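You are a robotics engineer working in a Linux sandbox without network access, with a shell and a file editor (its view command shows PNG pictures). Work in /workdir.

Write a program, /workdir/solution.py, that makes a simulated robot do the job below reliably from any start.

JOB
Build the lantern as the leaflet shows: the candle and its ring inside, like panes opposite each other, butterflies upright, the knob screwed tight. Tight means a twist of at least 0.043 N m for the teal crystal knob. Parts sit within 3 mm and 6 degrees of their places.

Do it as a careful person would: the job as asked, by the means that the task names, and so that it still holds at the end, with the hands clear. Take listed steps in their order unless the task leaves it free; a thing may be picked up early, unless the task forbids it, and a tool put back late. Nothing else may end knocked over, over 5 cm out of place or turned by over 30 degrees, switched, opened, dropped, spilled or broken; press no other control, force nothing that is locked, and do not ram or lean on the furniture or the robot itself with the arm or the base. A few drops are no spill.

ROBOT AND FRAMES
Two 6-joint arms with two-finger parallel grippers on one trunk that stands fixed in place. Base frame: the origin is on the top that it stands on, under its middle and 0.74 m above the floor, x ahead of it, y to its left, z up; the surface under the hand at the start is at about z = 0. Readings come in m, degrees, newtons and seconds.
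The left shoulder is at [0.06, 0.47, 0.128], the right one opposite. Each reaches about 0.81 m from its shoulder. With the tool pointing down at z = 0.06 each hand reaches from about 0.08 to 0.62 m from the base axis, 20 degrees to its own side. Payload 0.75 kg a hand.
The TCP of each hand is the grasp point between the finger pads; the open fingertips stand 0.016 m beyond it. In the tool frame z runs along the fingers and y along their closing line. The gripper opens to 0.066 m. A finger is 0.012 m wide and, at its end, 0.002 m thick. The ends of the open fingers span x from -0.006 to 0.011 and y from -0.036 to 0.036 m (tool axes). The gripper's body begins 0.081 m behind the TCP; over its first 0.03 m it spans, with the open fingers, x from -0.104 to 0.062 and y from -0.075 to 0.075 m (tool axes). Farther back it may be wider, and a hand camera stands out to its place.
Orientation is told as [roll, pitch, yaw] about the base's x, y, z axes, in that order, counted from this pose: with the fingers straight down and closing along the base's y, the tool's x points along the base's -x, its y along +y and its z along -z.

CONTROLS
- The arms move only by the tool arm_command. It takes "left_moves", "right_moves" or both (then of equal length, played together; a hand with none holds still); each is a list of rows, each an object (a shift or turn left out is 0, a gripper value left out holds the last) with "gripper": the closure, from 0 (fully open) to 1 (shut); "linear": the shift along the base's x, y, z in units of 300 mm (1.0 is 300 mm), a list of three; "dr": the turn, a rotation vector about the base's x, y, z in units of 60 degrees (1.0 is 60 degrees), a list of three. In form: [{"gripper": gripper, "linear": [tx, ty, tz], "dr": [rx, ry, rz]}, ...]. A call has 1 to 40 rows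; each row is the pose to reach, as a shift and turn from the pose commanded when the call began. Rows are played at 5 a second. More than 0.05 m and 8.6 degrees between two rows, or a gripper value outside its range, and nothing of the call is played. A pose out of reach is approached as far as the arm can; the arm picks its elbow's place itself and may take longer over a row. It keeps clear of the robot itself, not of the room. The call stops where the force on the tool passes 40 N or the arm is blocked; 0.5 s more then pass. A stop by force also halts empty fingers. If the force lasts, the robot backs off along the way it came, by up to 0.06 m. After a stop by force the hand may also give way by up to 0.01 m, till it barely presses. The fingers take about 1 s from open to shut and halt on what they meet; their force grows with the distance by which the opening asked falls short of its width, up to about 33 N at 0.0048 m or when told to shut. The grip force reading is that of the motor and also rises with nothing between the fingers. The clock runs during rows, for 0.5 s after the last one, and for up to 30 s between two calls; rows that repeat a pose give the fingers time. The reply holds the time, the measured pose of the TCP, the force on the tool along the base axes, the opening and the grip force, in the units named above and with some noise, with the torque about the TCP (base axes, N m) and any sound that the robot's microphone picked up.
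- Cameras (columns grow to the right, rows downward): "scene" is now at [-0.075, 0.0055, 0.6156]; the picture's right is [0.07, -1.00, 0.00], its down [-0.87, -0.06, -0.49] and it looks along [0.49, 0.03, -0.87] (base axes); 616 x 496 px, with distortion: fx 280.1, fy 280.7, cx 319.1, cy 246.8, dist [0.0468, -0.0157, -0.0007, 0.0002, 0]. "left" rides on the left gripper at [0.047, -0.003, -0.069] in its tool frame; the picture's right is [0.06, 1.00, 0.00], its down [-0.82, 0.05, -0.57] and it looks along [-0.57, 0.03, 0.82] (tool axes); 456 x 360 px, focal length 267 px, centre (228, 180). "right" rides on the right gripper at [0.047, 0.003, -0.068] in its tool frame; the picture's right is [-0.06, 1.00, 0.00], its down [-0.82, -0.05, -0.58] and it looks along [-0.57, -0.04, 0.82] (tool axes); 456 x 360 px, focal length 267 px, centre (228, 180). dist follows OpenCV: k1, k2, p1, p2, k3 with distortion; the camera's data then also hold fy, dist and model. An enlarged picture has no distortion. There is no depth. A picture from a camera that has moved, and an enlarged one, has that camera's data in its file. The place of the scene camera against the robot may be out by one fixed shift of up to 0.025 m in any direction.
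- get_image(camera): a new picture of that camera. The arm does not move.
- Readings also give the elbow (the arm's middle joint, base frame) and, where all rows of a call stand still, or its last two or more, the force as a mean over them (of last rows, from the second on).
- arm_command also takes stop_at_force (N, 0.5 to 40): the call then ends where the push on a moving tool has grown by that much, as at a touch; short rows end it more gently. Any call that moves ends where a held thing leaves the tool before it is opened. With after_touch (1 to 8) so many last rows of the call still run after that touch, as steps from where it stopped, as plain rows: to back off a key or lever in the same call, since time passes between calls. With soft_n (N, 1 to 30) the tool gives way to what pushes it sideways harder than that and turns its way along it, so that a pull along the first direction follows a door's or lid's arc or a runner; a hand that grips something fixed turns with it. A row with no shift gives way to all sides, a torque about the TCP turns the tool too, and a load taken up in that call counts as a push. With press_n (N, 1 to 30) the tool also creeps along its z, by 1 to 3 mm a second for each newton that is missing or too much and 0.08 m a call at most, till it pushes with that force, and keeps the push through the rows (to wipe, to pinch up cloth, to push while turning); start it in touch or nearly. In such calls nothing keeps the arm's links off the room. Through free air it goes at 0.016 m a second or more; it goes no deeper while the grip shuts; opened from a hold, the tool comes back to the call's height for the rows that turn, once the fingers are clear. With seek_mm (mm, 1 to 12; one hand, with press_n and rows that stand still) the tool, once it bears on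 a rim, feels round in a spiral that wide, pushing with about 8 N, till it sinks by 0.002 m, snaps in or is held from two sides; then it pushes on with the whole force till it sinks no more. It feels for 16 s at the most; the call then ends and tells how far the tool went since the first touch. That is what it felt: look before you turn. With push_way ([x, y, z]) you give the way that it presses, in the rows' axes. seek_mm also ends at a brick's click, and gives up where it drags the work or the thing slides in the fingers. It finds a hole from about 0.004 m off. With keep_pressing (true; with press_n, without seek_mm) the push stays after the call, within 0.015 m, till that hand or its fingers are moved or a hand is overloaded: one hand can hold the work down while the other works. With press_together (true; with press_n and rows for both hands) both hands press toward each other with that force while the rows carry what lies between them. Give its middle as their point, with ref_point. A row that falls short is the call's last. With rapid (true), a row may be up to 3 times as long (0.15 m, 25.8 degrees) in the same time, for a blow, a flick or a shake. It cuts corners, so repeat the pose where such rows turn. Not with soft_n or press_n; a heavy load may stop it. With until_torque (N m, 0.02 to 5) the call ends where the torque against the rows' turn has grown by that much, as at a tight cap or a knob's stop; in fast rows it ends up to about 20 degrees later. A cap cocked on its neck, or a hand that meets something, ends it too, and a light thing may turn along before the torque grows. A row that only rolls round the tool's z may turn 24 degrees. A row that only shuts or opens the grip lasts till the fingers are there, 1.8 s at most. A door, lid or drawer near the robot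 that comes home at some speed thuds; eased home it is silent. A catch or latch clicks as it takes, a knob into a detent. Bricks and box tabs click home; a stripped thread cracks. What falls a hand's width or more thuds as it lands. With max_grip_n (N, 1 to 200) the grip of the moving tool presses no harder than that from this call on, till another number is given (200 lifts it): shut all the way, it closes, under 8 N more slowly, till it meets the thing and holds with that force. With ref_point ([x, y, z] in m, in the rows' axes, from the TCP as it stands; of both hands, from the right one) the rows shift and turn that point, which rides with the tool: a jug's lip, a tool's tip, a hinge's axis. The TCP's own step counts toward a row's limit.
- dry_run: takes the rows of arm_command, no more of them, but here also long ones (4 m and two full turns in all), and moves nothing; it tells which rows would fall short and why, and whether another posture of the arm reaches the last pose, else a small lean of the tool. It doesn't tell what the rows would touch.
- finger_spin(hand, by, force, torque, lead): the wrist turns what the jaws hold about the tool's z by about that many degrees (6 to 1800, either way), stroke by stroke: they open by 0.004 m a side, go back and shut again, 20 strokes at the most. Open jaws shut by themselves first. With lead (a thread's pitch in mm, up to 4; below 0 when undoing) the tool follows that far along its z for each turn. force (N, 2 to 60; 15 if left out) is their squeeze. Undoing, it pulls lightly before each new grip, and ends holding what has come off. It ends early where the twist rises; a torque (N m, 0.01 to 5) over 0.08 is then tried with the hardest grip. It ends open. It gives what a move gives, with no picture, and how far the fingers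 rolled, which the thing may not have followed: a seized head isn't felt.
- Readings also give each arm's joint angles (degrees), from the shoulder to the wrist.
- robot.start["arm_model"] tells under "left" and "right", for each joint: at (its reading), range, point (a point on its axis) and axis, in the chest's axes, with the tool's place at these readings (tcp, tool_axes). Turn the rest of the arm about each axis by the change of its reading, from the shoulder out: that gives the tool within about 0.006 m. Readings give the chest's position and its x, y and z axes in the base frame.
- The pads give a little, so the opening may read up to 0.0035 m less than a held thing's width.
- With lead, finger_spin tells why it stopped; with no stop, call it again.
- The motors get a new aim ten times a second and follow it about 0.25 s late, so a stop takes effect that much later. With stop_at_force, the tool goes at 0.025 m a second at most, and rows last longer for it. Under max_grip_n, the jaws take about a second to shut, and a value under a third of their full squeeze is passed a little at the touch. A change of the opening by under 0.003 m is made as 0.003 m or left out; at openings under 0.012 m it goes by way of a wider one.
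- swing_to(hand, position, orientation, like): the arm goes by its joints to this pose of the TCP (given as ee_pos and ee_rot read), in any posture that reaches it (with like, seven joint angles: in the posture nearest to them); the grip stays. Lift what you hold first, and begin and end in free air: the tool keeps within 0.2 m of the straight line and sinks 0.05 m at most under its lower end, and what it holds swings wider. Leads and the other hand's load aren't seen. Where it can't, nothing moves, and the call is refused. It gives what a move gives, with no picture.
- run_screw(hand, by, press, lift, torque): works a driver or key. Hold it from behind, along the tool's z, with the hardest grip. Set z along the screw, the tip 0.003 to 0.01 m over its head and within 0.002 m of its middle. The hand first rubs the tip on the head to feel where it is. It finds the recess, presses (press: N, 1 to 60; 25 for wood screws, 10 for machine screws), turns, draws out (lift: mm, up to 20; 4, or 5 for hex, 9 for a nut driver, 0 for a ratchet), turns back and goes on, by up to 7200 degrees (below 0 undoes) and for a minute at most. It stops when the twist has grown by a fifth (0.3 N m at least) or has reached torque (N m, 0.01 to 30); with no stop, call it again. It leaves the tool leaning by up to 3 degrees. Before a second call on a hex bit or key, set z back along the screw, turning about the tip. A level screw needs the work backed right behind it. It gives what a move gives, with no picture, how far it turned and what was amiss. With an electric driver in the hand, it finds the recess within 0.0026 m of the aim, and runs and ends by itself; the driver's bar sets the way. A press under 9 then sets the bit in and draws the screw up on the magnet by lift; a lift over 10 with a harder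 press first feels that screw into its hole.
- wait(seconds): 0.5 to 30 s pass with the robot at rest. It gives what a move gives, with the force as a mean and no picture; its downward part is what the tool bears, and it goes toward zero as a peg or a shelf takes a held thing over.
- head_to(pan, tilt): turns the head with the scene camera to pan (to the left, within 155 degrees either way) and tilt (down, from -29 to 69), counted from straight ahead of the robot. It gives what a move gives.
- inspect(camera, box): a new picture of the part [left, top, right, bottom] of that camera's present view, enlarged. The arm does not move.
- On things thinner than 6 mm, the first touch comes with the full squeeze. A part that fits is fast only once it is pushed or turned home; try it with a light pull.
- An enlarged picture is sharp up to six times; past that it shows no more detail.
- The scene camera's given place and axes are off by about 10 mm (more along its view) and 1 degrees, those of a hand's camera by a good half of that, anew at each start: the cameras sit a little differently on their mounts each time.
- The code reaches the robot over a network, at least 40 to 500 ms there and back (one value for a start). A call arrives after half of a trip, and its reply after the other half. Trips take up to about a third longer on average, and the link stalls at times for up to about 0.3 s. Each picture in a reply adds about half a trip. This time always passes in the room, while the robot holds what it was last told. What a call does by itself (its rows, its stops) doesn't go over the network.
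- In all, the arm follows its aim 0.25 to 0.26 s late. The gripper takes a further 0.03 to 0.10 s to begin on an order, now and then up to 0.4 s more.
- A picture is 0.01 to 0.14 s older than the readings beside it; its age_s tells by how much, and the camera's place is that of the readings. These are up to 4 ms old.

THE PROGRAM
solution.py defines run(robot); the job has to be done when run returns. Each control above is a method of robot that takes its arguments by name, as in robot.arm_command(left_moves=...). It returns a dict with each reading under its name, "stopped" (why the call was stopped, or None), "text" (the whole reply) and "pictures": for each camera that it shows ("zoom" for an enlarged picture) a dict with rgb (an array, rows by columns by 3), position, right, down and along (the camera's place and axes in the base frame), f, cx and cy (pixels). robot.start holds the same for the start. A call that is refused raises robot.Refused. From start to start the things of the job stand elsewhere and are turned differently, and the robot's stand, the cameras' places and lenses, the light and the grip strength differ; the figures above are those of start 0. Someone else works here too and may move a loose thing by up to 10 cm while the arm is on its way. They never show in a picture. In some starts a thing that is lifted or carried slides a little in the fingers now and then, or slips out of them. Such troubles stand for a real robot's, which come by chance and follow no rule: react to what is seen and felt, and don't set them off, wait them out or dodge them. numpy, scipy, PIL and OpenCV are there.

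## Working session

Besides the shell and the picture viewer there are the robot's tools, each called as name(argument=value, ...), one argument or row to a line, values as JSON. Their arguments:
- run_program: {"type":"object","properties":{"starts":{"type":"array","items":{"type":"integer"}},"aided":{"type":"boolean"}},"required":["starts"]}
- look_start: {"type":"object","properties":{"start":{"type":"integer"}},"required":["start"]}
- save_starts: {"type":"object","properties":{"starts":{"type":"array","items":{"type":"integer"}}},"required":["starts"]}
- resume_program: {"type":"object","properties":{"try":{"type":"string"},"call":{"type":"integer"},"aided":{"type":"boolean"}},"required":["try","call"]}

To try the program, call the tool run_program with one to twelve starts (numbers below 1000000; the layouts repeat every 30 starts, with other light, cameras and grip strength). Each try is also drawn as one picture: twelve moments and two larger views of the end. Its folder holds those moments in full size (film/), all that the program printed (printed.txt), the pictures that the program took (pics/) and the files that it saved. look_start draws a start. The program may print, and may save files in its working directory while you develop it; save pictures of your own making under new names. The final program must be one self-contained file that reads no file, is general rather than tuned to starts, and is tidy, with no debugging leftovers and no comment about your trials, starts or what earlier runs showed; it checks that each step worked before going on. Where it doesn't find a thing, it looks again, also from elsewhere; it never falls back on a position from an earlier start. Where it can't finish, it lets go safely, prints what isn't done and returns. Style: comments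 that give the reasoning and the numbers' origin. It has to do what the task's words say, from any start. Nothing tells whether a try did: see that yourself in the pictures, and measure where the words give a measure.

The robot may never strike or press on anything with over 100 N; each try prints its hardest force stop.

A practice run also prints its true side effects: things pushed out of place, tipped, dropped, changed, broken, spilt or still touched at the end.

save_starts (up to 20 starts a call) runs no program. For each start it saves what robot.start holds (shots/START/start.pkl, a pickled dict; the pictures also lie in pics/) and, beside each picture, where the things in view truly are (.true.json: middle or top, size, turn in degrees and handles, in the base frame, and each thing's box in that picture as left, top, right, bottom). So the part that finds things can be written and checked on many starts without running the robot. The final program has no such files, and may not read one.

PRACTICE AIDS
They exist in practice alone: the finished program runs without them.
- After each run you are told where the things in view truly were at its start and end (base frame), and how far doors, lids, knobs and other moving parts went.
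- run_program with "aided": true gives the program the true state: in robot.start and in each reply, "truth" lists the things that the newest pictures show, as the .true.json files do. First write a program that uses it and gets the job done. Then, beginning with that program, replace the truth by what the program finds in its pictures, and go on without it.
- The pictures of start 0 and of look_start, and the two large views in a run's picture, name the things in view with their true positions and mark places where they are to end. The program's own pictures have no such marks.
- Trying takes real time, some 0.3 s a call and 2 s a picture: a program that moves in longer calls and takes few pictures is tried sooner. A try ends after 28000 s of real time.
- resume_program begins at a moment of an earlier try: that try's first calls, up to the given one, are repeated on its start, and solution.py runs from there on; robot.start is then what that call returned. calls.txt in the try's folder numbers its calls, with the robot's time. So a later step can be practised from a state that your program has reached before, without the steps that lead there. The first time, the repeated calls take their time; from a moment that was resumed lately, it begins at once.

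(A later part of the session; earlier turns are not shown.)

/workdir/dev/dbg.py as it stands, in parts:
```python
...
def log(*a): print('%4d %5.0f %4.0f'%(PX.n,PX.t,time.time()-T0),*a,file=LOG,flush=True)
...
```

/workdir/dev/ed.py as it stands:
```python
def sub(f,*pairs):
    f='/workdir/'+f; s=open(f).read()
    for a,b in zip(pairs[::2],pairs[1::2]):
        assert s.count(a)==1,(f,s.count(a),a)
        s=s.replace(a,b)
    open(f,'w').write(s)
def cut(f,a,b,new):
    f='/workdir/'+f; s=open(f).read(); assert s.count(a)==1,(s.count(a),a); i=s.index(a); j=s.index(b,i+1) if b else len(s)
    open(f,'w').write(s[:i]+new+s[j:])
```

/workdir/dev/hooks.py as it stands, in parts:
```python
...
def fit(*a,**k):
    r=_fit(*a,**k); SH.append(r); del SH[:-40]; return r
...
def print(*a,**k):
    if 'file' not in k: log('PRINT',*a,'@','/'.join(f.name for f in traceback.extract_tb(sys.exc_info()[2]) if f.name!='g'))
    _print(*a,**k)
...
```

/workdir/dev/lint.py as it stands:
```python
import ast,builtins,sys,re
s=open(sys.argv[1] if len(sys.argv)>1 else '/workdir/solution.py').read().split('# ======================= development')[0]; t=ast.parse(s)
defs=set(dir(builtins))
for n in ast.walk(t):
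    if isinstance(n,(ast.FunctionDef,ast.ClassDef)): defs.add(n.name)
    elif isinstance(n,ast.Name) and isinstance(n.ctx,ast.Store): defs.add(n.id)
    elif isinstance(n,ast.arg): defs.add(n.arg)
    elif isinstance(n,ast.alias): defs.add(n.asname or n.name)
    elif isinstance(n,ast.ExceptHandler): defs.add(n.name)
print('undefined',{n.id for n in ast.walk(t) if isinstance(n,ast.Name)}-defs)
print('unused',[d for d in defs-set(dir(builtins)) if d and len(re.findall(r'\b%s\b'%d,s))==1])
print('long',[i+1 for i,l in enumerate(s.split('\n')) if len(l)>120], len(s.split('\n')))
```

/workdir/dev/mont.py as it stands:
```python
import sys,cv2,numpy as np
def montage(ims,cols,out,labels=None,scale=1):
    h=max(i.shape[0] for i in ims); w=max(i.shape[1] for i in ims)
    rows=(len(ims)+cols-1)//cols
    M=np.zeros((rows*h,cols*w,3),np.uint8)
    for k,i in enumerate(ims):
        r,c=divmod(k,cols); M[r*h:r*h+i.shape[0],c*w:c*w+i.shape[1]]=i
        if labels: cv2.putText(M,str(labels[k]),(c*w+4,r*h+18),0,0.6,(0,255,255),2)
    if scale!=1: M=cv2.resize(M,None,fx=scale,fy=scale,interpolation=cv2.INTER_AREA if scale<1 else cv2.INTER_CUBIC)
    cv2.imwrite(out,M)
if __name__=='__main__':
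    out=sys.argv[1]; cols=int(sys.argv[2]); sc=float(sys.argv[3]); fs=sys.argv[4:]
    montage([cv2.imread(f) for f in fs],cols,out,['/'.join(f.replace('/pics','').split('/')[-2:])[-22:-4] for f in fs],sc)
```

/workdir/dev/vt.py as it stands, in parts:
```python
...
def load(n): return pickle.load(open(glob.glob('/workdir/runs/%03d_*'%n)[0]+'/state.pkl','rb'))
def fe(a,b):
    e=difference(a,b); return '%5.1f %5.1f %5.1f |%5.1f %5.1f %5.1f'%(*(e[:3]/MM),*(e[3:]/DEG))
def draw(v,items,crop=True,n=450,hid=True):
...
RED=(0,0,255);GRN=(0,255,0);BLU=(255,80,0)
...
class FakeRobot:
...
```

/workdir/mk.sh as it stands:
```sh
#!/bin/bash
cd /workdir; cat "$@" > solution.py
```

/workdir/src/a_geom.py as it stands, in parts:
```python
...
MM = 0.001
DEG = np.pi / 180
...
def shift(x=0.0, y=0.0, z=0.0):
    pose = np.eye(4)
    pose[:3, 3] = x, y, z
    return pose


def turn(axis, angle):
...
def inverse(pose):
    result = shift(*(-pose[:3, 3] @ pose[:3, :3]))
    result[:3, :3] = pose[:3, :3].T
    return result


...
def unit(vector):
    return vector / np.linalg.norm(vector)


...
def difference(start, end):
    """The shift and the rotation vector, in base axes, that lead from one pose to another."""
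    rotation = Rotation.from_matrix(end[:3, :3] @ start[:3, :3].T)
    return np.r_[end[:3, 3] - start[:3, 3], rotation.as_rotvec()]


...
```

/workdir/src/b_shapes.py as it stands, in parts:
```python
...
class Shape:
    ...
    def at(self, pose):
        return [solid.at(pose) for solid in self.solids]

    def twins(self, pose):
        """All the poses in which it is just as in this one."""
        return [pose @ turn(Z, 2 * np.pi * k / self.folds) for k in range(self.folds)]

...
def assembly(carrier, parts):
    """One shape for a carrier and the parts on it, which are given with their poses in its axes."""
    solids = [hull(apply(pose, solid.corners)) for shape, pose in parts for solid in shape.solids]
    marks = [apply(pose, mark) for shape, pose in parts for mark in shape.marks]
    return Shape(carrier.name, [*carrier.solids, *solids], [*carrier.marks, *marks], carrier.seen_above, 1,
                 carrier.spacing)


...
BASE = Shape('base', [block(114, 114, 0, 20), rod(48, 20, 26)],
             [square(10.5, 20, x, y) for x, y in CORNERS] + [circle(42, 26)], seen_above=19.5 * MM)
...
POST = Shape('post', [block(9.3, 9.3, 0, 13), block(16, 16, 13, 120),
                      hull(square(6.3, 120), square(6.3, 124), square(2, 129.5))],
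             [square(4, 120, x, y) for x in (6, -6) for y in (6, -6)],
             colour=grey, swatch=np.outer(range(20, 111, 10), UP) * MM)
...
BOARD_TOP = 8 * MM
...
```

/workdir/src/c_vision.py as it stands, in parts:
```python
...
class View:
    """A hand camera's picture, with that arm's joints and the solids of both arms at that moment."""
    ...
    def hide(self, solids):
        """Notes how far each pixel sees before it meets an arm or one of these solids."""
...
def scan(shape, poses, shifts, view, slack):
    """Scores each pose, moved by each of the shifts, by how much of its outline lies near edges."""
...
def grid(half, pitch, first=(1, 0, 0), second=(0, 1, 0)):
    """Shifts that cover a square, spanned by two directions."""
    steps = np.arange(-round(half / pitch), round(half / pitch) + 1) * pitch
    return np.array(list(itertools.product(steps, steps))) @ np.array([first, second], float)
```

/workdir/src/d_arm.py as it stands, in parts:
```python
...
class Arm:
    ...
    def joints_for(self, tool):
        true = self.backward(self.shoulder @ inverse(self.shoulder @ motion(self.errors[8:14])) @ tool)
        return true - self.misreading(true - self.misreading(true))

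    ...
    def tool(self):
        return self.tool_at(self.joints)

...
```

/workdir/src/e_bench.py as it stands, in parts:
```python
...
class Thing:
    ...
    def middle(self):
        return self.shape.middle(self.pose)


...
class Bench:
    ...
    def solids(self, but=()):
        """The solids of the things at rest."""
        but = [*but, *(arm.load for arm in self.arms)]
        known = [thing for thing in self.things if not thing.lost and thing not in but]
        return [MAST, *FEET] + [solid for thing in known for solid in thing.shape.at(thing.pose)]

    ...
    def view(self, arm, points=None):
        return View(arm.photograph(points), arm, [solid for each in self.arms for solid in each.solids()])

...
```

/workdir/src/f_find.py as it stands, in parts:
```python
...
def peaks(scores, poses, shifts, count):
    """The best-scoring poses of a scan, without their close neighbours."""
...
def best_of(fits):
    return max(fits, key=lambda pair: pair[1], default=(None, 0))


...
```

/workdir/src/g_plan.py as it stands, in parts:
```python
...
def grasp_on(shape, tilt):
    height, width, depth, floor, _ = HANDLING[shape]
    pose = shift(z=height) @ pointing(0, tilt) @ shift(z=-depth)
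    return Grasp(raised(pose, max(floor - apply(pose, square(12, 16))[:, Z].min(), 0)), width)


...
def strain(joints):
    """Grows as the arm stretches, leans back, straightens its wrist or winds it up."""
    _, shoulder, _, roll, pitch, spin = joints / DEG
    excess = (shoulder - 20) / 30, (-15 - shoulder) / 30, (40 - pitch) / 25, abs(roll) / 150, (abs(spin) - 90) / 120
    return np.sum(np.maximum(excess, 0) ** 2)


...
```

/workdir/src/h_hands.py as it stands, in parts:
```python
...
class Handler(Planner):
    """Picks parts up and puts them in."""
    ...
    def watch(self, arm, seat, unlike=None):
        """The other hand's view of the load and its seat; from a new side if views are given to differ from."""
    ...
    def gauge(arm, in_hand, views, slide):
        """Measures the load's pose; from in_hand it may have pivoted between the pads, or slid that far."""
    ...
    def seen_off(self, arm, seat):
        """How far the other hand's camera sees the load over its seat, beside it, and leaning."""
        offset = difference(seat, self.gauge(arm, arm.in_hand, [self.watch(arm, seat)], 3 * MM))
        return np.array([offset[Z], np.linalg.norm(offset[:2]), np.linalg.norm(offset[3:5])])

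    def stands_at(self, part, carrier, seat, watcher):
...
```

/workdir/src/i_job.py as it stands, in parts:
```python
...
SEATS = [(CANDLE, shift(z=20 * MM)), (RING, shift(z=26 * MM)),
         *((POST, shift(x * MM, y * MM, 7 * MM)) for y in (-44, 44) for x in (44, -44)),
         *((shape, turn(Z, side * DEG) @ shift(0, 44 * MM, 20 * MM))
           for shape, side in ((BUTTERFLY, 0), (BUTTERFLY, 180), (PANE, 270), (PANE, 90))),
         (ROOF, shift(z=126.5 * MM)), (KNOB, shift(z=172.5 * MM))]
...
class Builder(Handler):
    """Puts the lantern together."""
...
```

```bash
cd /workdir && cp bak/c10/solution.py solution.py; for d in runs/047_* runs/043_*; do echo $d $(grep -a " enter .* False" $d/log.txt | awk '{print $5}' | sort | uniq -c | tr '\n' ' '); done; grep -n "== post" runs/047_start198/log.txt | head -3; dev/L 047_start198 | awk '/== post/{n++} n==1' | head -70
```

```text
runs/047_start154
runs/047_start198 3 candle
runs/047_start240 2 candle 1 post 1 ring
runs/047_start241 1 ring
runs/047_start242 1 butterfly
runs/047_start243 3 post
runs/047_start246 1 candle 1 post 1 ring
runs/047_start248 4 candle 1 ring
runs/047_start249 2 post
runs/047_start250 2 post
runs/047_start253 2 candle 6 post
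runs/047_start255 1 post
runs/043_start132 1 post 2 teal
runs/043_start133 2 candle 1 post
runs/043_start134 1 candle
runs/043_start135 1 post 1 ring
runs/043_start136 2 post
runs/043_start137 2 candle 1 post
runs/043_start138 1 candle 1 post
runs/043_start139 2 post
runs/043_start140
runs/043_start141
runs/043_start142 1 post
runs/043_start143 1 candle 4 post
72: 244   480  483 == post left cost 0.06 tilt 17 from (348.1 95.9 17.0) to (295.9 12.3 14.3) q [-60  21  83  -8  57  15]
87: 292   562  564 == post left cost 0.49 tilt 24 from (252.4 95.3 16.7) to (318.7 -72.6 14.2) q [-62  35  62  -9  58  14]
103: 342   649  640 == post left cost 0.04 tilt 10 from (299.8 95.6 16.3) to (210.9 -10.5 14.4) q [-71  23  79  -3  66   2]
244 == post left cost 0.06 tilt 17 from (348.1 95.9 17.0) to (295.9 12.3 14.3) q [-60 21 83 -8 57 15]
248 eye_up v58 0.50 0.3 0.2 -0.3 | 0 0 -0.1 TRUE(-3.4 -5.4 0.3) t0
250 line_up True -1.7 0.3 3.4 | 0.1 0.2 -0.2
253 picked -0.5 -0.4 -0.7 | 0 0.1 -0.4 open 15.1
256 register v59 0.83 0 -0.5 0.7 | 0.3 0.5 0.4 az -66
259 register v60 0.84 0.7 -0.3 0.3 | 0.2 0.1 0.1 az -143
259 gauge 0.76 0 0.7 0.8 | 0.1 -0.7 -0.4 TRUE(1.4 -0.6 -1.4) t0
282 line_up True 0.8 -0.5 1.9 | 0.5 0 -0.1
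286 lower -1 0.3 -0.1 0.4 | 0.3 0.3 0.2
287 register v61 0.83 -0.1 0.3 0.5 | 0.2 0.3 0.2 az -66
287 gauge 0.76 -0.6 -0.5 0 | 0.6 0.6 0.1 TRUE(1.2 0.8 -1.2) t1
287 seen_off [0.5 0.6 1.3]
287 enter post True
292 register v62 0.82 -0.2 0.5 0 | 0.2 0.3 0.4 az -63
292 stands_at post True 0.79 0.2 -0.3 0.3 | 0.6 0 -0.2
```

```bash
cd /workdir && cat > dev/why.py <<'E'
import sys,glob,re
for d in sorted(sum((glob.glob('runs/%s_*'%r) for r in sys.argv[1:]),[])):
    L=[re.sub(r' [0-9.]+s$','',' '.join(l.split()[:1]+l.split()[3:])) for l in open(d+'/log.txt',errors='ignore')]
    for k,l in enumerate(L):
        if ' enter ' in l and ('False' in l or 'TROUBLE' in l):
            j=k
            while 'line_up' not in L[j] and j>k-12: j-=1
            seg=[x.split(' ',1)[1] for x in L[j:k] if 'register' not in x and 'gauge' not in x]
            seg=[re.sub(r' \|.*','',x) for x in seg]
            print(d[5:].replace('_start',':'),l.split()[0],l.split()[2],'|',' ; '.join(seg))
E
python dev/why.py 043 047
```

```text
043:132 276 post | line_up True 0.2 1.1 1.3 ; lower -1 0.3 -0.1 6.9
043:132 490 teal | line_up True -0.1 0.2 3.9 ; lower 93 -0.4 -0.0 93.7 ; seen_off [89.7 0.6 0.5] ; lower 5 -0.0 0.2 5.1 ; lower -1 0.7 2.7 5.0 ; press 0.3 -0.4 -0.1
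043:132 517 teal | line_up True -0.4 0.3 4.1 ; lower 93 -0.3 -0.2 93.2 ; seen_off [93.1 1.2 0.1] ; lower 5 0.2 1.1 7.1 ; lower -1 0.9 4.0 6.9 ; press 0.4 -0.9 -0.1
043:133 138 candle | line_up True -0.6 0.1 3.6 ; lower -1 0.6 0.9 4.4 ; press -0.7 0.1 -3.7 ; seen_off [4.7 0.8 1.7]
043:133 159 candle | line_up True -0.1 0.4 4.7 ; lower -1 -0.2 0.5 0.8 ; seen_off [4.2 0.1 1.6]
043:133 284 post | line_up True -0.4 -0.1 4.9 ; lower -1 -0.0 -0.6 11.5
043:134 134 candle | line_up True 0.2 0.9 1.9 ; lower -1 0.6 0.0 6.2
043:135 152 ring | line_up True -0.4 -0.1 5.2 ; lower 32 -0.3 -0.2 43.8
043:135 272 post | line_up True -0.1 -0.4 4.4 ; lower -1 0.1 -0.3 7.3
043:136 329 post | line_up True -0.3 0.4 5.5 ; lower -1 0.7 -0.8 0.3 ; seen_off [0. 4.2 2.9]
043:136 352 post | line_up True -0.8 -0.4 5.7 ; lower -1 0.4 0.0 7.5
043:137 126 candle | line_up True 0.4 -0.3 4.7 ; lower -1 0.5 -1.6 8.5
043:137 143 candle | line_up True 0.0 -0.2 3.5 ; lower -1 -0.1 -1.9 5.9
043:137 330 post | line_up True 0.3 0.5 1.2 ; lower -1 -0.4 -0.5 9.5
043:138 142 candle | line_up True 0.1 0.1 5.3 ; lower -1 0.4 -4.1 8.4
043:138 318 post | line_up True -0.3 0.5 3.6 ; lower -1 4.4 -5.9 12.8
043:139 201 post | line_up True 0.3 0.3 3.2 ; lower -1 0.7 -1.3 11.5
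043:139 217 post | line_up True -0.4 -0.1 3.9 ; lower -1 -0.0 0.1 9.8
043:142 289 post | line_up True 0.1 -0.2 5.3 ; lower -1 -0.1 -0.2 7.5
043:143 123 candle | line_up True -0.3 0.0 3.4 ; lower -1 0.5 -1.9 6.0
043:143 238 post | line_up True 0.7 -0.1 4.7 ; lower -1 0.9 -0.6 11.2
043:143 257 post | line_up True -0.6 -0.0 3.9 ; lower -1 1.2 0.1 7.3
043:143 273 post | line_up True -0.1 0.3 2.3 ; lower -1 2.0 -0.3 9.7
043:143 289 post | line_up True 0.0 0.6 2.4 ; lower -1 0.4 0.2 8.5
047:198 128 candle | line_up True 0.1 -0.3 3.0 ; lower -1 -0.3 0.1 1.0 ; seen_off [4.7 1.4 2.9]
047:198 158 candle | line_up True 0.1 1.3 4.0 ; lower -1 0.6 1.0 4.6 ; press -0.5 -1.2 -4.1 ; seen_off [4.2 0.3 1.4]
047:198 174 candle | line_up True 0.5 0.1 4.1 ; lower -1 0.3 1.7 5.1
047:240 129 candle | line_up True -0.2 -0.2 3.8 ; lower -1 -0.7 -0.5 0.9 ; seen_off [5.2 0.6 0.9]
047:240 154 candle | line_up True -1.0 0.4 2.7 ; lower -1 -0.6 -0.6 0.7 ; seen_off [5.2 0.5 0.3]
047:240 201 ring | line_up True 0.1 -0.5 3.7 ; lower 32 -0.6 3.3 46.3
047:240 257 post | line_up True 0.7 -0.3 0.9 ; lower -1 0.3 -1.8 11.2
047:241 152 ring | line_up True 0.1 -0.1 5.4 ; lower 32 1.8 0.3 42.4
047:242 392 butterfly | line_up True -0.2 -0.1 4.2 ; lower 93 0.8 -0.9 93.7 ; seen_off [93.3 1.4 0.4] ; lower 5 0.2 -0.7 6.4 ; lower -1 2.2 1.2 5.9 ; press 0.4 0.7 -0.1
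047:243 273 post | line_up True 0.0 0.1 4.1 ; lower -1 0.6 -0.8 6.9
047:243 323 post | line_up True -0.0 -0.1 3.0 ; lower -1 0.5 -0.7 5.8
047:243 338 post | line_up True -0.1 -0.4 3.5 ; lower -1 0.2 -0.5 5.3
047:246 140 candle | line_up True -0.1 -0.6 6.4 ; lower -1 1.0 -0.7 5.6
047:246 188 ring | line_up True -0.5 0.2 3.4 ; lower 32 -0.2 0.4 46.4
047:246 315 post | line_up True 0.3 0.5 0.9 ; lower -1 0.2 -0.5 10.3
047:248 129 candle | line_up True -0.4 -0.2 4.3 ; lower -1 0.1 -1.6 5.3
047:248 142 candle | line_up True 0.0 0.0 4.3 ; lower -1 -0.0 0.3 6.7
047:248 158 candle | line_up True -0.1 0.2 4.2 ; lower -1 0.1 -1.0 5.4
047:248 180 candle | line_up True 0.1 0.4 4.2 ; lower -1 1.2 -0.7 5.8
047:248 243 ring | line_up True 0.1 0.6 5.2 ; lower 32 0.1 0.3 44.8
047:249 199 post | line_up True -0.0 -0.5 5.2 ; lower -1 2.1 -3.8 12.8
047:249 317 post | line_up True 0.0 -0.1 5.6 ; lower -1 0.4 -1.3 15.2
047:250 233 post | line_up True 0.2 -0.1 5.3 ; lower -1 0.6 -0.6 7.4
047:250 324 post | line_up True -0.0 0.1 5.1 ; lower -1 0.6 -0.8 11.5
047:253 130 candle | line_up True 0.3 -0.1 4.3 ; lower -1 0.3 -0.3 0.4 ; seen_off [3.8 0.8 0.1]
047:253 153 candle | line_up True 0.3 0.2 4.0 ; lower -1 0.1 0.9 0.6 ; seen_off [4.8 0.6 0.3]
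047:253 235 post | line_up True -0.3 0.4 3.8 ; lower -1 -0.1 0.2 9.4
047:253 248 post | line_up True 0.4 0.3 1.6 ; lower -1 1.3 -0.8 11.9
047:253 260 post | line_up True -0.1 0.2 4.1 ; lower -1 0.7 -1.0 11.4
047:253 314 post | line_up True 0.5 -0.3 5.8 ; lower -1 1.1 -1.4 12.0
047:253 328 post | line_up True -0.3 0.3 4.8 ; lower -1 -0.3 -1.0 11.3
047:253 388 post | line_up True -0.2 -0.6 5.6 ; lower -1 -0.2 -0.7 11.5
047:255 225 post | line_up True -0.2 -0.3 4.0 ; lower -1 0.3 -1.3 10.3
```

```bash
cd /workdir && python - <<'E'
import cv2,numpy as np
fs='348 400 430 454 490 506 532 550 563 579 584 587'.split()
ims=[cv2.imread(f'runs/046_start198/pics/{f}_zoom.png') for f in fs]
ims=[cv2.putText(cv2.resize(i,(400,316)),f,(5,20),0,.7,(0,0,255),2) for i,f in zip(ims,fs)]
cv2.imwrite('view/m198b.png',np.vstack([np.hstack(ims[k:k+4]) for k in range(0,12,4)]))
E
```

```text
(no output)
```

View /workdir/view/m198b.png

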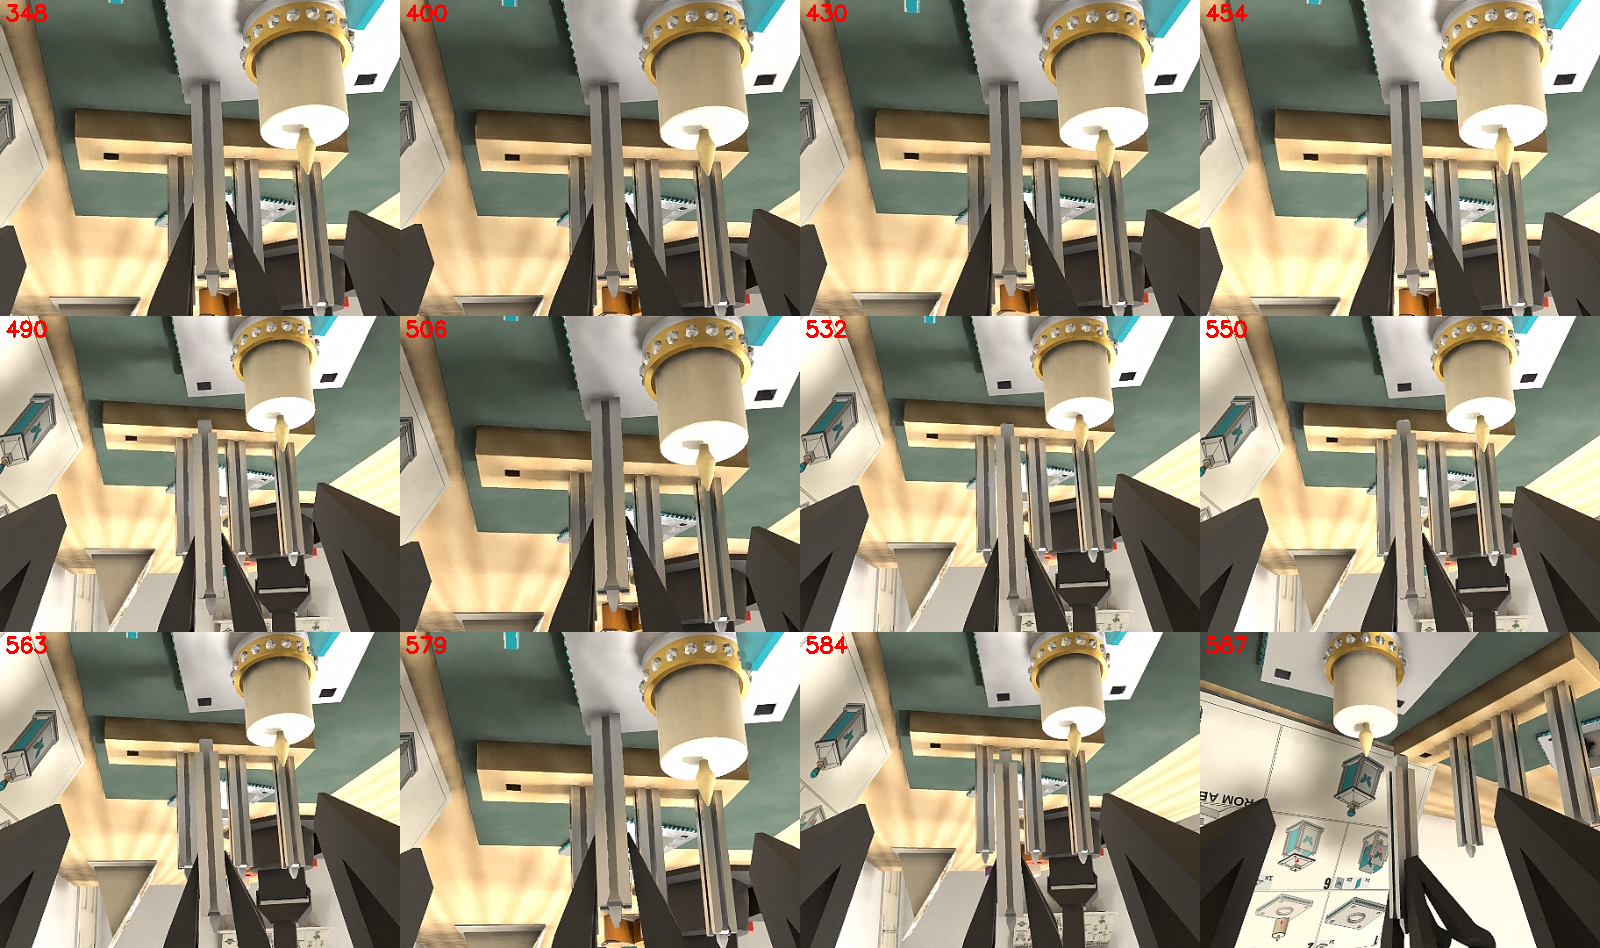

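```bash
cd /workdir && cat src/c_vision.py; cat runs/046_start198/pics/348_zoom.json
```

```text
# --------------------------------------------------------------------------------------- vision

DIRECTIONS = 8  # edge directions told apart in a coarse search


def read_camera(picture):
    camera = shift(*picture['position'])
    axes = np.transpose([picture[axis] for axis in ('right', 'down', 'along')])
    camera[:3, :3] = Rotation.from_matrix(axes).as_matrix()
    return camera


class View:
    """A hand camera's picture, with that arm's joints and the solids of both arms at that moment."""

    def __init__(self, picture, arm, arms):
        self.rgb, self.f = picture['rgb'], picture['f']
        self.centre = np.array([picture['cx'], picture['cy']]) - 0.5  # pixel k spans k to k + 1
        self.size = np.array(self.rgb.shape[1::-1])
        self.arm, self.arms = arm, arms
        self.joints = arm.backward(read_camera(picture) @ inverse(arm.mount))
        self.camera = arm.camera_on(arm.tool_at(self.joints))
        # A root lifts the edges of dark things; the blur calms the grain.
        self.image = cv2.GaussianBlur(16 * np.sqrt(self.rgb.astype(np.float32) + 16), (0, 0), 0.9)
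        self.slope_x, self.slope_y = (cv2.Sobel(self.image, -1, *order, scale=1 / 8) for order in ((1, 0), (0, 1)))
        self.slope = np.sqrt((self.slope_x ** 2 + self.slope_y ** 2).mean(2))
        # The flattest third of a picture shows only grain; an edge stands well above that.
        self.faint = 0.5 + 2.5 * np.percentile(self.slope, 33)
        self.free = None  # see hide()
        self.agreement = None  # see Handler.register()

    @property
    def eye(self):
        return self.camera[:3, 3]

    def project(self, points):
        """Pixels and depths of points."""
        local = (points - self.eye) @ self.camera[:3, :3]
        depth = np.maximum(local[..., Z], 1 * MM)
        return self.centre + self.f * local[..., :2] / depth[..., None], depth

    def hide(self, solids):
        """Notes how far each pixel sees before it meets an arm or one of these solids."""
        free = np.full(self.size[::-1] // 2, 9, np.float32)
        for solid in self.arms + solids:
            pixels = self.project(solid.points)[0] / 2
            (left, top), (right, bottom) = np.clip([pixels.min(0), pixels.max(0) + 1], 0, self.size // 2).astype(int)
            grid = np.mgrid[top:bottom, left:right][::-1].reshape(2, -1).T
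            rays = np.c_[(2 * grid + 0.5 - self.centre) / self.f, np.ones(len(grid))] @ self.camera[:3, :3].T
            patch = free[top:bottom, left:right]
            np.minimum(patch, solid.entry(self.eye, rays).reshape(patch.shape), out=patch)
        free[[0, -1]] = free[:, [0, -1]] = 0
        self.free = cv2.erode(free, np.ones((3, 3))).repeat(2, 0).repeat(2, 1)

    def index(self, pixels):
        """Flat indices of pixels; those outside the picture go to its border, which sees nothing."""
        whole = np.clip(pixels + 0.5, 0, self.size - 1).astype(np.int32)
        return whole[..., Y] * self.size[X] + whole[..., X]

    def sees(self, points):
        pixels, depth = self.project(points)
        return self.free.ravel()[self.index(pixels)] > depth - 8 * MM

    def colours(self, points):
        """The colours at those of the points that are in view."""
        return self.rgb.reshape(-1, 3)[self.index(self.project(points[self.sees(points)])[0])]

    def edge_maps(self, slack):
        """For each direction, how surely an edge runs within slack pixels, less what clutter gives."""
        doubled = np.arctan2(2 * (self.slope_x * self.slope_y).sum(2), (self.slope_x ** 2 - self.slope_y ** 2).sum(2))
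        rows, columns = np.indices(doubled.shape, np.float32)
        across, down = np.cos(doubled / 2), np.sin(doubled / 2)
        sure = self.slope ** 2 / (self.slope ** 2 + np.float32(self.faint) ** 2 * 2)
        for side in (1, -1):
            sure *= self.slope >= cv2.remap(self.slope, columns + side * across, rows + side * down, cv2.INTER_LINEAR)
        disc = cv2.getStructuringElement(cv2.MORPH_ELLIPSE, (2 * slack + 1,) * 2)
        maps = []
        for k in range(DIRECTIONS):
            aligned = ((1 + np.cos(doubled - np.float32(2 * np.pi * k / DIRECTIONS))) / 2) ** 4
            near = cv2.GaussianBlur(cv2.dilate(sure * aligned, disc), (0, 0), slack / 2)
            maps.append(near - 0.6 * cv2.blur(near, (12 * slack + 1,) * 2))
        return np.array(maps).reshape(DIRECTIONS, -1)

    def outline(self, points, tangents):
        """Pixels, depths and the unit normals in the picture of edge points."""
        pixels, depth = self.project(points)
        run = self.project(points + 0.1 * MM * tangents)[0] - pixels
        return pixels, depth, np.c_[-run[:, Y], run[:, X]] / (np.linalg.norm(run, axis=1, keepdims=True) + 1e-9)

    def nearest_edges(self, pixels, normals, reach):
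        """How far along each normal the likeliest edge lies, and how sure it is (0 to 1)."""
        steps = np.arange(-2 * reach, 2 * reach + 0.1, 0.5)
        spots = (pixels[:, None] + normals[:, None] * steps[:, None]).astype(np.float32)
        slope_x, slope_y = (cv2.remap(slope, spots, None, cv2.INTER_CUBIC) for slope in (self.slope_x, self.slope_y))
        nx, ny = normals.T[:, :, None, None]
        across = np.sqrt(((slope_x * nx + slope_y * ny) ** 2).mean(2))
        along = np.sqrt(((slope_x * ny - slope_y * nx) ** 2).mean(2))[:, 1:-1]
        before, here, after = across[:, :-2], across[:, 1:-1], across[:, 2:]
        strength = np.maximum(here - along, 0) * (here > before) * (here >= after)
        best = np.arange(len(pixels)), (np.sqrt(strength) * np.exp(-0.5 * (steps[1:-1] / reach) ** 2)).argmax(1)
        vertex = (after - before)[best] / (2 * np.maximum((2 * here - before - after)[best], 1e-6))
        sure = strength[best] ** 2 / (strength[best] ** 2 + (self.faint / 2) ** 2)
        return steps[1:-1][best[1]] + 0.5 * np.clip(vertex, -1, 1), sure


def scan(shape, poses, shifts, view, slack):
    """Scores each pose, moved by each of the shifts, by how much of its outline lies near edges."""
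    middles = np.array([shape.middle(pose) for pose in poses])
    centres, distances = view.project(middles)
    maps = view.edge_maps(int(np.clip(slack * view.f / np.median(distances) + 0.5, 1, 6)))
    scores = []
    for pose, middle, centre, distance in zip(poses, middles, centres, distances):
        points, tangents = shape.edges(pose, view.eye)
        few = slice(None, None, len(points) // 70 + 1)
        pixels, depth, normals = view.outline(points[few], tangents[few])
        direction = np.round(np.arctan2(normals[:, Y], normals[:, X]) / np.pi * DIRECTIONS).astype(int)
        # A short shift of the thing moves each point's picture in inverse proportion to its depth.
        moves = view.project(middle + shifts)[0] - centre
        index = view.index(pixels + moves[:, None] * (distance / depth)[:, None])
        seen = view.free.ravel()[index] > depth - 8 * MM
        # The added count keeps a pose that hardly shows from winning by chance.
        scores.append((maps[direction % DIRECTIONS, index] * seen).sum(1) / (seen.sum(1) + 20))
    return np.array(scores)


def fit(shape, pose, views, frame, spread, reach=2 * MM):
    """Draws a pose onto the edges in the views. Returns it with the share of its outline that is met.

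    spread is how far the pose may be expected to shift along, and turn about, the frame's axes.
    Several views may disagree a little, or two from nearly the same side would make up a depth.
    """
    def posed(change):
        return frame @ motion(change * spread) @ inverse(frame) @ pose

    change = np.zeros(6)
    for width in (reach, reach, reach / 2, 0.5 * MM, 0.5 * MM):
        current = posed(change)
        nudges = [posed(change + nudge) @ inverse(current) for nudge in 0.01 * np.eye(6)]
        found = []
        for view, which in zip(views, np.eye(len(views)) * (len(views) > 1)):
            points, tangents = shape.edges(current, view.eye)
            shown = view.sees(points)
            if shown.sum() < 8:
                continue
            pixels, depth, normals = view.outline(points[shown], tangents[shown])
            scale = view.f / np.median(depth)
            offsets, sure = view.nearest_edges(pixels, normals, max(width * scale, 1.2))
            rates = [((view.project(apply(nudge, points[shown]))[0] - pixels) * normals).sum(1) / 0.01
                     for nudge in nudges]
            # Each view may show the thing 0.5 mm aside and 2 % too large or small.
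            own = np.c_[0.5 * MM * scale * normals, 0.02 * ((pixels - pixels.mean(0)) * normals).sum(1)]
            rows = np.c_[np.transpose(rates), np.kron(which, own), offsets]
            # An edge is placed to a third of a pixel, and the shapes are true to a quarter of a mm.
            found.append(np.c_[rows / np.hypot(0.35, width / 2 * scale), sure])
        if not found:
            return pose, 0.0
        found = np.vstack(found)
        rates, offsets, sure = found[:, :-2], found[:, -2], found[:, -1]
        so_far = np.r_[change, np.zeros(3 * len(views))]
        step = np.zeros(len(so_far))
        for _ in range(6):
            # Neighbouring points err alike, so four of them count as one; outliers fade (Cauchy).
            weighted = rates.T * sure / 4 / (1 + (offsets - rates @ step) ** 2)
            step = np.linalg.solve(weighted @ rates + np.eye(len(step)), weighted @ offsets - so_far)
        change = change + step[:6]
    met = sure * (np.abs(offsets - rates @ step) < 2.5)
    return posed(change), met.sum() / (len(met) + 8)


def grid(half, pitch, first=(1, 0, 0), second=(0, 1, 0)):
    """Shifts that cover a square, spanned by two directions."""
    steps = np.arange(-round(half / pitch), round(half / pitch) + 1) * pitch
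    return np.array(list(itertools.product(steps, steps))) @ np.array([first, second], float)
{"position": [0.3462, -0.2209, 0.1929], "right": [-0.9755, -0.2115, 0.0595], "down": [-0.0114, 0.3194, 0.9475], "along": [-0.2195, 0.9237, -0.314], "f": 557.7, "cx": 232.3, "cy": 282.9, "age_s": 0.044}
```

```bash
cd /workdir && cat > /tmp/rp.py <<'E'
exec(open('/workdir/dev/vt.py').read())
import json,types
b=Builder(FakeRobot()); a=b.arms[1]
base=shift(.2605,-.0465,BOARD_TOP)@turn(Z,14*DEG)
look=assembly(BASE,SEATS[:2]); seat=base@SEATS[2][1]
rng=np.random.default_rng(0); ims=[]
for f in '348 400 430 454 506 579'.split():
    p=json.load(open(f'runs/046_start198/pics/{f}_zoom.json')); p['rgb']=cv2.imread(f'runs/046_start198/pics/{f}_zoom.png')[...,::-1]
    v=View(p,a,[]); v.hide([])
    sh=grid(30*MM,1.5*MM,v.camera[:3,0],v.camera[:3,1]); poses=[shift(*(v.camera[:3,2]*d*MM))@base@turn(Z,y*DEG) for d in (-10,0,10) for y in (-4,0,4)]
    seen,s=best_of(fit(look,g,[v],shift(*BASE.middle(base)),np.r_[[8*MM]*3,[3*DEG]*3]) for g in peaks(scan(look,poses,sh,v,1*MM),poses,sh,4))
    v.camera=base@inverse(seen)@v.camera
    g=grasp_on(POST,17*DEG); L=b.arms[0]
    tw=min(POST.twins(seat),key=lambda t:strain(L.joints_for(t@g.pose))); tool=tw@g.pose
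    v.arms=L.solids(L.joints_for(tool),16*MM); v.hide(look.at(base))
    print(f,'%.2f'%s,end=' ')
    for k in range(5):
        arm=types.SimpleNamespace(load=b.posts[0],tool=tool@shift(*rng.normal(0,1*MM,3)*(k>0)))
        r=Handler.gauge(arm,inverse(g.pose),[v],3*MM); print(fe(tw,r),end=' || ')
    print()
    ims.append(draw(v,[(look,base,GRN),(POST,r,RED)]))
montage(ims,3,'view/rp.png')
E
python /tmp/rp.py
```

```text
348 0.82   0.4  -0.3  -0.1 | -0.9  -0.7  -0.3 ||   0.2   0.2  -0.1 | -0.7  -0.6  -0.3 ||  -0.3   2.5  -0.7 | -0.1  -0.5  -0.5 ||   0.5  -0.3  -0.0 | -0.6  -0.7  -0.2 ||   6.2 -25.0   8.2 |-16.9  -4.5   0.0 || 
400 0.80   6.6 -27.7   9.1 |-20.1  -5.1  -0.1 ||   0.4  -1.7  -1.5 | -2.0  -0.7  -0.1 ||   6.3 -25.3   2.2 |-18.4  -4.9  -0.1 ||  -7.1  28.3   4.0 | 19.3   4.7  -0.4 ||   0.2  -1.1  -1.3 | -1.1  -0.6   0.2 || 
430 0.81   0.4   0.0  -1.0 | -0.6  -0.5   0.0 ||   0.6  -0.5  -1.0 | -1.2  -0.7  -0.1 ||   6.4 -26.1   7.6 |-18.2  -4.6  -0.1 ||  -0.3   2.2  -1.4 | -0.0  -0.4  -0.0 ||   0.1   1.3  -1.5 | -0.4  -0.5   0.0 || 
454 0.79   1.1  -4.4  -1.5 | -3.7  -1.4   0.2 ||   0.2  -1.3  -1.1 | -0.5  -0.0   0.3 ||   1.2  -4.4  -2.1 | -3.4  -1.4  -0.0 ||   1.8  -6.7  -4.5 | -5.5  -1.8   0.1 ||  -0.4   2.0   1.4 | -0.2  -0.6  -0.1 || 
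506 0.81   0.4  -1.6   0.7 | -1.1  -0.7  -0.2 ||   0.0  -1.4   0.1 |  0.0  -0.2  -0.3 ||  -0.2  -0.2  -1.4 |  0.2  -0.0  -0.3 ||   7.4 -31.0   3.8 |-20.3  -5.3  -0.1 ||   7.1 -30.1   1.5 |-20.5  -5.3  -0.2 || 
579 0.80  -0.5   1.4  -1.3 | -0.1  -0.6  -0.4 ||   2.3   3.9  -1.9 |  2.5   0.6  -1.4 ||  -0.5   1.2   0.6 |  0.4  -0.4  -0.3 ||   0.1  -2.0  -0.9 | -0.4  -0.4  -0.4 ||  -0.4   0.3  -2.2 | -1.0  -0.8  -0.3 || 
```

View /workdir/view/rp.png

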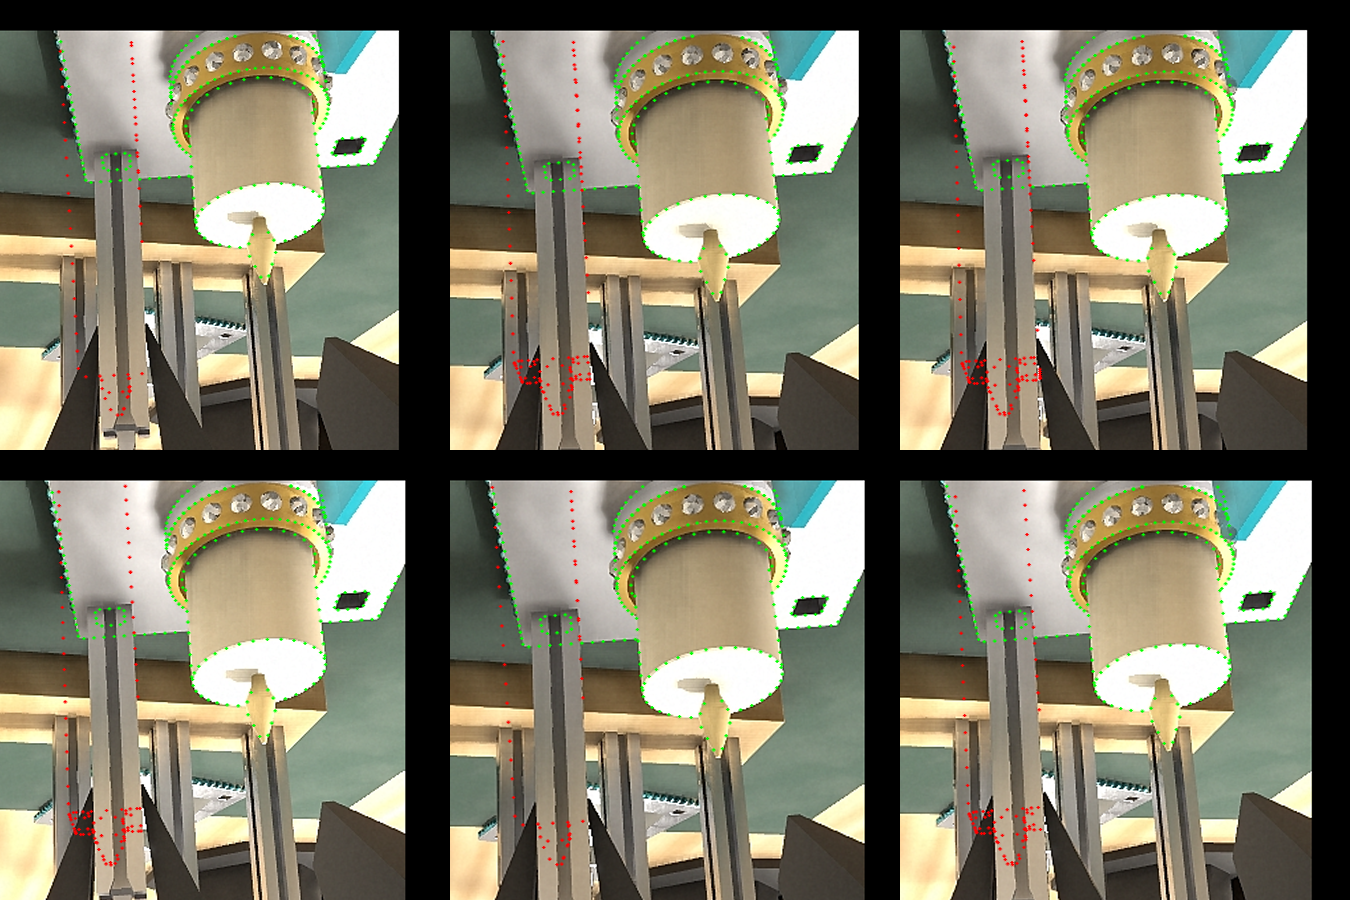

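```bash
cd /workdir && sed -i 's/turn(Z,14\*DEG)/turn(Z,-166*DEG)/; s/for k in range(5)/for k in range(6)/; s/print(fe(tw,r),end=/print(*fe(tw,r).split(),end=/; s/rng.normal(0,1\*MM,3)/rng.normal(0,1.3*MM,3)/' /tmp/rp.py && python /tmp/rp.py
```

```text
348 0.81 Traceback (most recent call last):
  File "/tmp/rp.py", line 19, in <module>
    r=Handler.gauge(arm,inverse(g.pose),[v],3*MM); print(*fe(tw,r).split(),end=' || ')
  File "<string>", line 1535, in gauge
Trouble: the post cannot be made out in the hand
```

View /workdir/view/rp.png

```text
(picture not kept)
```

```bash
cd /workdir && sed -i 's/seat=base@SEATS\[2\]\[1\]/seat=min((base@s for _,s in SEATS[2:6]),key=lambda s:np.linalg.norm(s[:2,3]-(.296,.012)))/' /tmp/rp.py && python /tmp/rp.py
```

```text
348 0.81 0.8 -4.4 -0.1 | -2.1 -0.3 0.0 || 0.8 -4.3 -0.2 | -2.0 -0.2 0.0 || 1.3 -6.3 -0.7 | -4.8 -0.9 -0.0 || 0.8 -4.3 0.0 | -1.3 -0.1 -0.0 || 1.2 -6.0 0.5 | -1.1 -0.1 -0.1 || 0.7 -3.7 -0.0 | -1.2 -0.1 0.0 || 
400 0.80 1.4 -3.8 -0.3 | -1.4 -0.2 -0.4 || 0.3 0.9 -0.6 | 0.2 0.1 -0.1 || 2.1 -7.0 -0.6 | -4.4 -0.9 -0.3 || 2.1 -7.1 -0.1 | -3.2 -0.7 -0.4 || 1.5 -4.2 -0.1 | -1.3 -0.2 -0.4 || 2.1 -7.0 -0.6 | -4.3 -0.9 -0.3 || 
430 0.81 0.4 0.2 -0.1 | 1.4 0.6 0.2 || 0.3 0.4 -0.5 | 0.8 0.4 0.3 || 0.3 0.5 -0.6 | 0.7 0.4 0.3 || 1.3 -3.8 -0.4 | -1.0 0.0 0.1 || 0.3 1.0 -1.7 | -1.8 -0.1 0.6 || 0.5 -0.1 0.2 | 1.9 0.7 0.1 || 
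454 0.79 -0.4 1.0 -0.5 | 0.6 -0.0 0.1 || 1.3 -6.8 -0.6 | -4.1 -1.0 0.2 || 0.5 -2.8 -0.7 | -1.8 -0.6 -0.0 || 1.3 -6.2 -1.0 | -4.9 -1.2 -0.1 || 0.4 -2.4 -1.3 | -3.0 -0.8 0.0 || 1.4 -6.8 -0.5 | -3.6 -1.0 0.0 || 
506 0.81 1.2 -5.6 -0.3 | -1.8 -0.2 -0.1 || 0.8 -3.9 -0.2 | -0.6 0.1 -0.0 || 1.2 -5.3 -1.2 | -4.1 -0.7 0.1 || 1.3 -6.2 -0.2 | -2.1 -0.2 -0.1 || 1.2 -5.3 -1.1 | -3.6 -0.6 0.0 || 1.3 -6.0 -0.7 | -3.1 -0.5 0.1 || 
579 0.80 1.2 -4.8 -0.3 | -2.5 -0.6 -0.0 || 1.2 -4.8 -0.2 | -2.2 -0.5 -0.0 || 1.3 -4.9 0.2 | -1.3 -0.3 -0.1 || 1.2 -4.7 -0.0 | -1.7 -0.4 -0.1 || 1.2 -4.8 -0.2 | -2.3 -0.6 -0.0 || 1.3 -4.9 0.0 | -1.7 -0.4 -0.0 || 
```

```bash
cd /workdir && python - <<'E'
exec(open('dev/ed.py').read())
import inspect
s=open('src/h_hands.py').read()
a='''        offset = difference(seat, self.gauge(arm, arm.in_hand, [self.watch(arm, seat)], 3 * MM))
        return np.array([offset[Z], np.linalg.norm(offset[:2]), np.linalg.norm(offset[3:5])])
'''
b='''        view = self.watch(arm, seat)
        offset = difference(seat, self.gauge(arm, arm.in_hand, [view], 3 * MM))
        # A single view can be 7 mm out along its line of sight, so that direction counts for less.
        sight = unit((seat[:3, 3] - view.eye)[:2])
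        aside = offset[:2] - 0.6 * (offset[:2] @ sight) * sight
        return np.array([offset[Z], np.linalg.norm(aside), np.linalg.norm(offset[3:5])])
'''
assert s.count(a)==1
open('src/h_hands.py','w').write(s.replace(a,b))
E
grep -n "def difference" -A6 src/a_geom.py; n=$(grep -a PRINT runs/047_start243/log.txt | head -1 | awk '{print $1}'); W=200 dev/L 047_start243 $((n-8)) $((n+25))
```

```text
86:def difference(start, end):
87-    """The shift and the rotation vector, in base axes, that lead from one pose to another."""
88-    rotation = Rotation.from_matrix(end[:3, :3] @ start[:3, :3].T)
89-    return np.r_[end[:3, 3] - start[:3, 3], rotation.as_rotvec()]
90-
91-
92-def apart(start, end):
552 eye_up v105 0.91 -0.3 -0.3 0.1 | 0 0 0.1 TRUE(5.3 0.1 0.7) t90
554 line_up True -0.1 1.0 3.5 | 0.2 0.1 0
557 picked 0.3 0.4 -0.3 | 0 -0.2 -0.2 open 25.9
558 PRINT Trying again, as there is no free way for the right arm. @ persist/advance/fetch/lay_anew/carry_to/travel/travel
562 line_up True 0 0.7 4.0 | 0.1 -0.1 0
569 lower -3 0.3 0.6 0 | 0.1 -0.1 -0.1
572 eye_up v106 0.90 -0.2 0.7 0.1 | 0 0 -0.4 TRUE(5.6 -0.6 0.6) t90
572 == knob right cost 0.56 tilt -105 from (77.6 -244.0 21.1) to (187.3 -283.5 21.5) q [ 62 -8 142 -19 48 -66]
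574 eye_up v107 0.91 0.1 -0.1 0.2 | 0 0 0 TRUE(5.5 -0.5 0.4) t90
576 line_up True 0.6 1.2 4.1 | 0.2 0.2 0.2
579 picked -1.0 -0.4 0.3 | 0.1 0 -0.2 open 25.9
582 line_up True 0 0.5 3.5 | 0 -0.2 0.1
```

```bash
cd /workdir && ./mk.sh src/[a-i]_*.py && python dev/lint.py; mkdir -p bak/c11 && cp src/[a-i]_*.py solution.py bak/c11/; python -c "import ast;ast.parse(open('solution.py').read())"; sed -n 1,40p solution.py
```

```text
undefined set()
unused []
long [] 1835
"""Builds the butterfly lantern in the leaflet's order: base, candle, ring, posts, panes, roof, knob.

The parts fit within about 1.5 mm, while the arms' readings are off by ten times that. So the arms
first calibrate themselves on pictures of the lantern's base. Things are then found by matching the
edges of their known shapes in the hand cameras' pictures, and each part is measured again in the
hand, by the other hand's camera, before and while it goes in.

Lengths are in metres and angles in radians; a pose is a 4 x 4 matrix in the base frame.
"""
import collections
import contextlib
import functools
import heapq
import itertools

import cv2
import numpy as np
from scipy.optimize import least_squares
from scipy.spatial import ConvexHull
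from scipy.spatial.transform import Rotation

MM = 0.001
DEG = np.pi / 180
X, Y, Z = 0, 1, 2
UP = np.array([0.0, 0.0, 1.0])


class Trouble(Exception):
    """A step did not go as planned; the caller looks again and tries anew."""


class NoWay(Trouble):
    """No plan was found, so nothing has moved."""


# ---------------------------------------------------------------------------------------- poses

def shift(x=0.0, y=0.0, z=0.0):
    pose = np.eye(4)
    pose[:3, 3] = x, y, z
```

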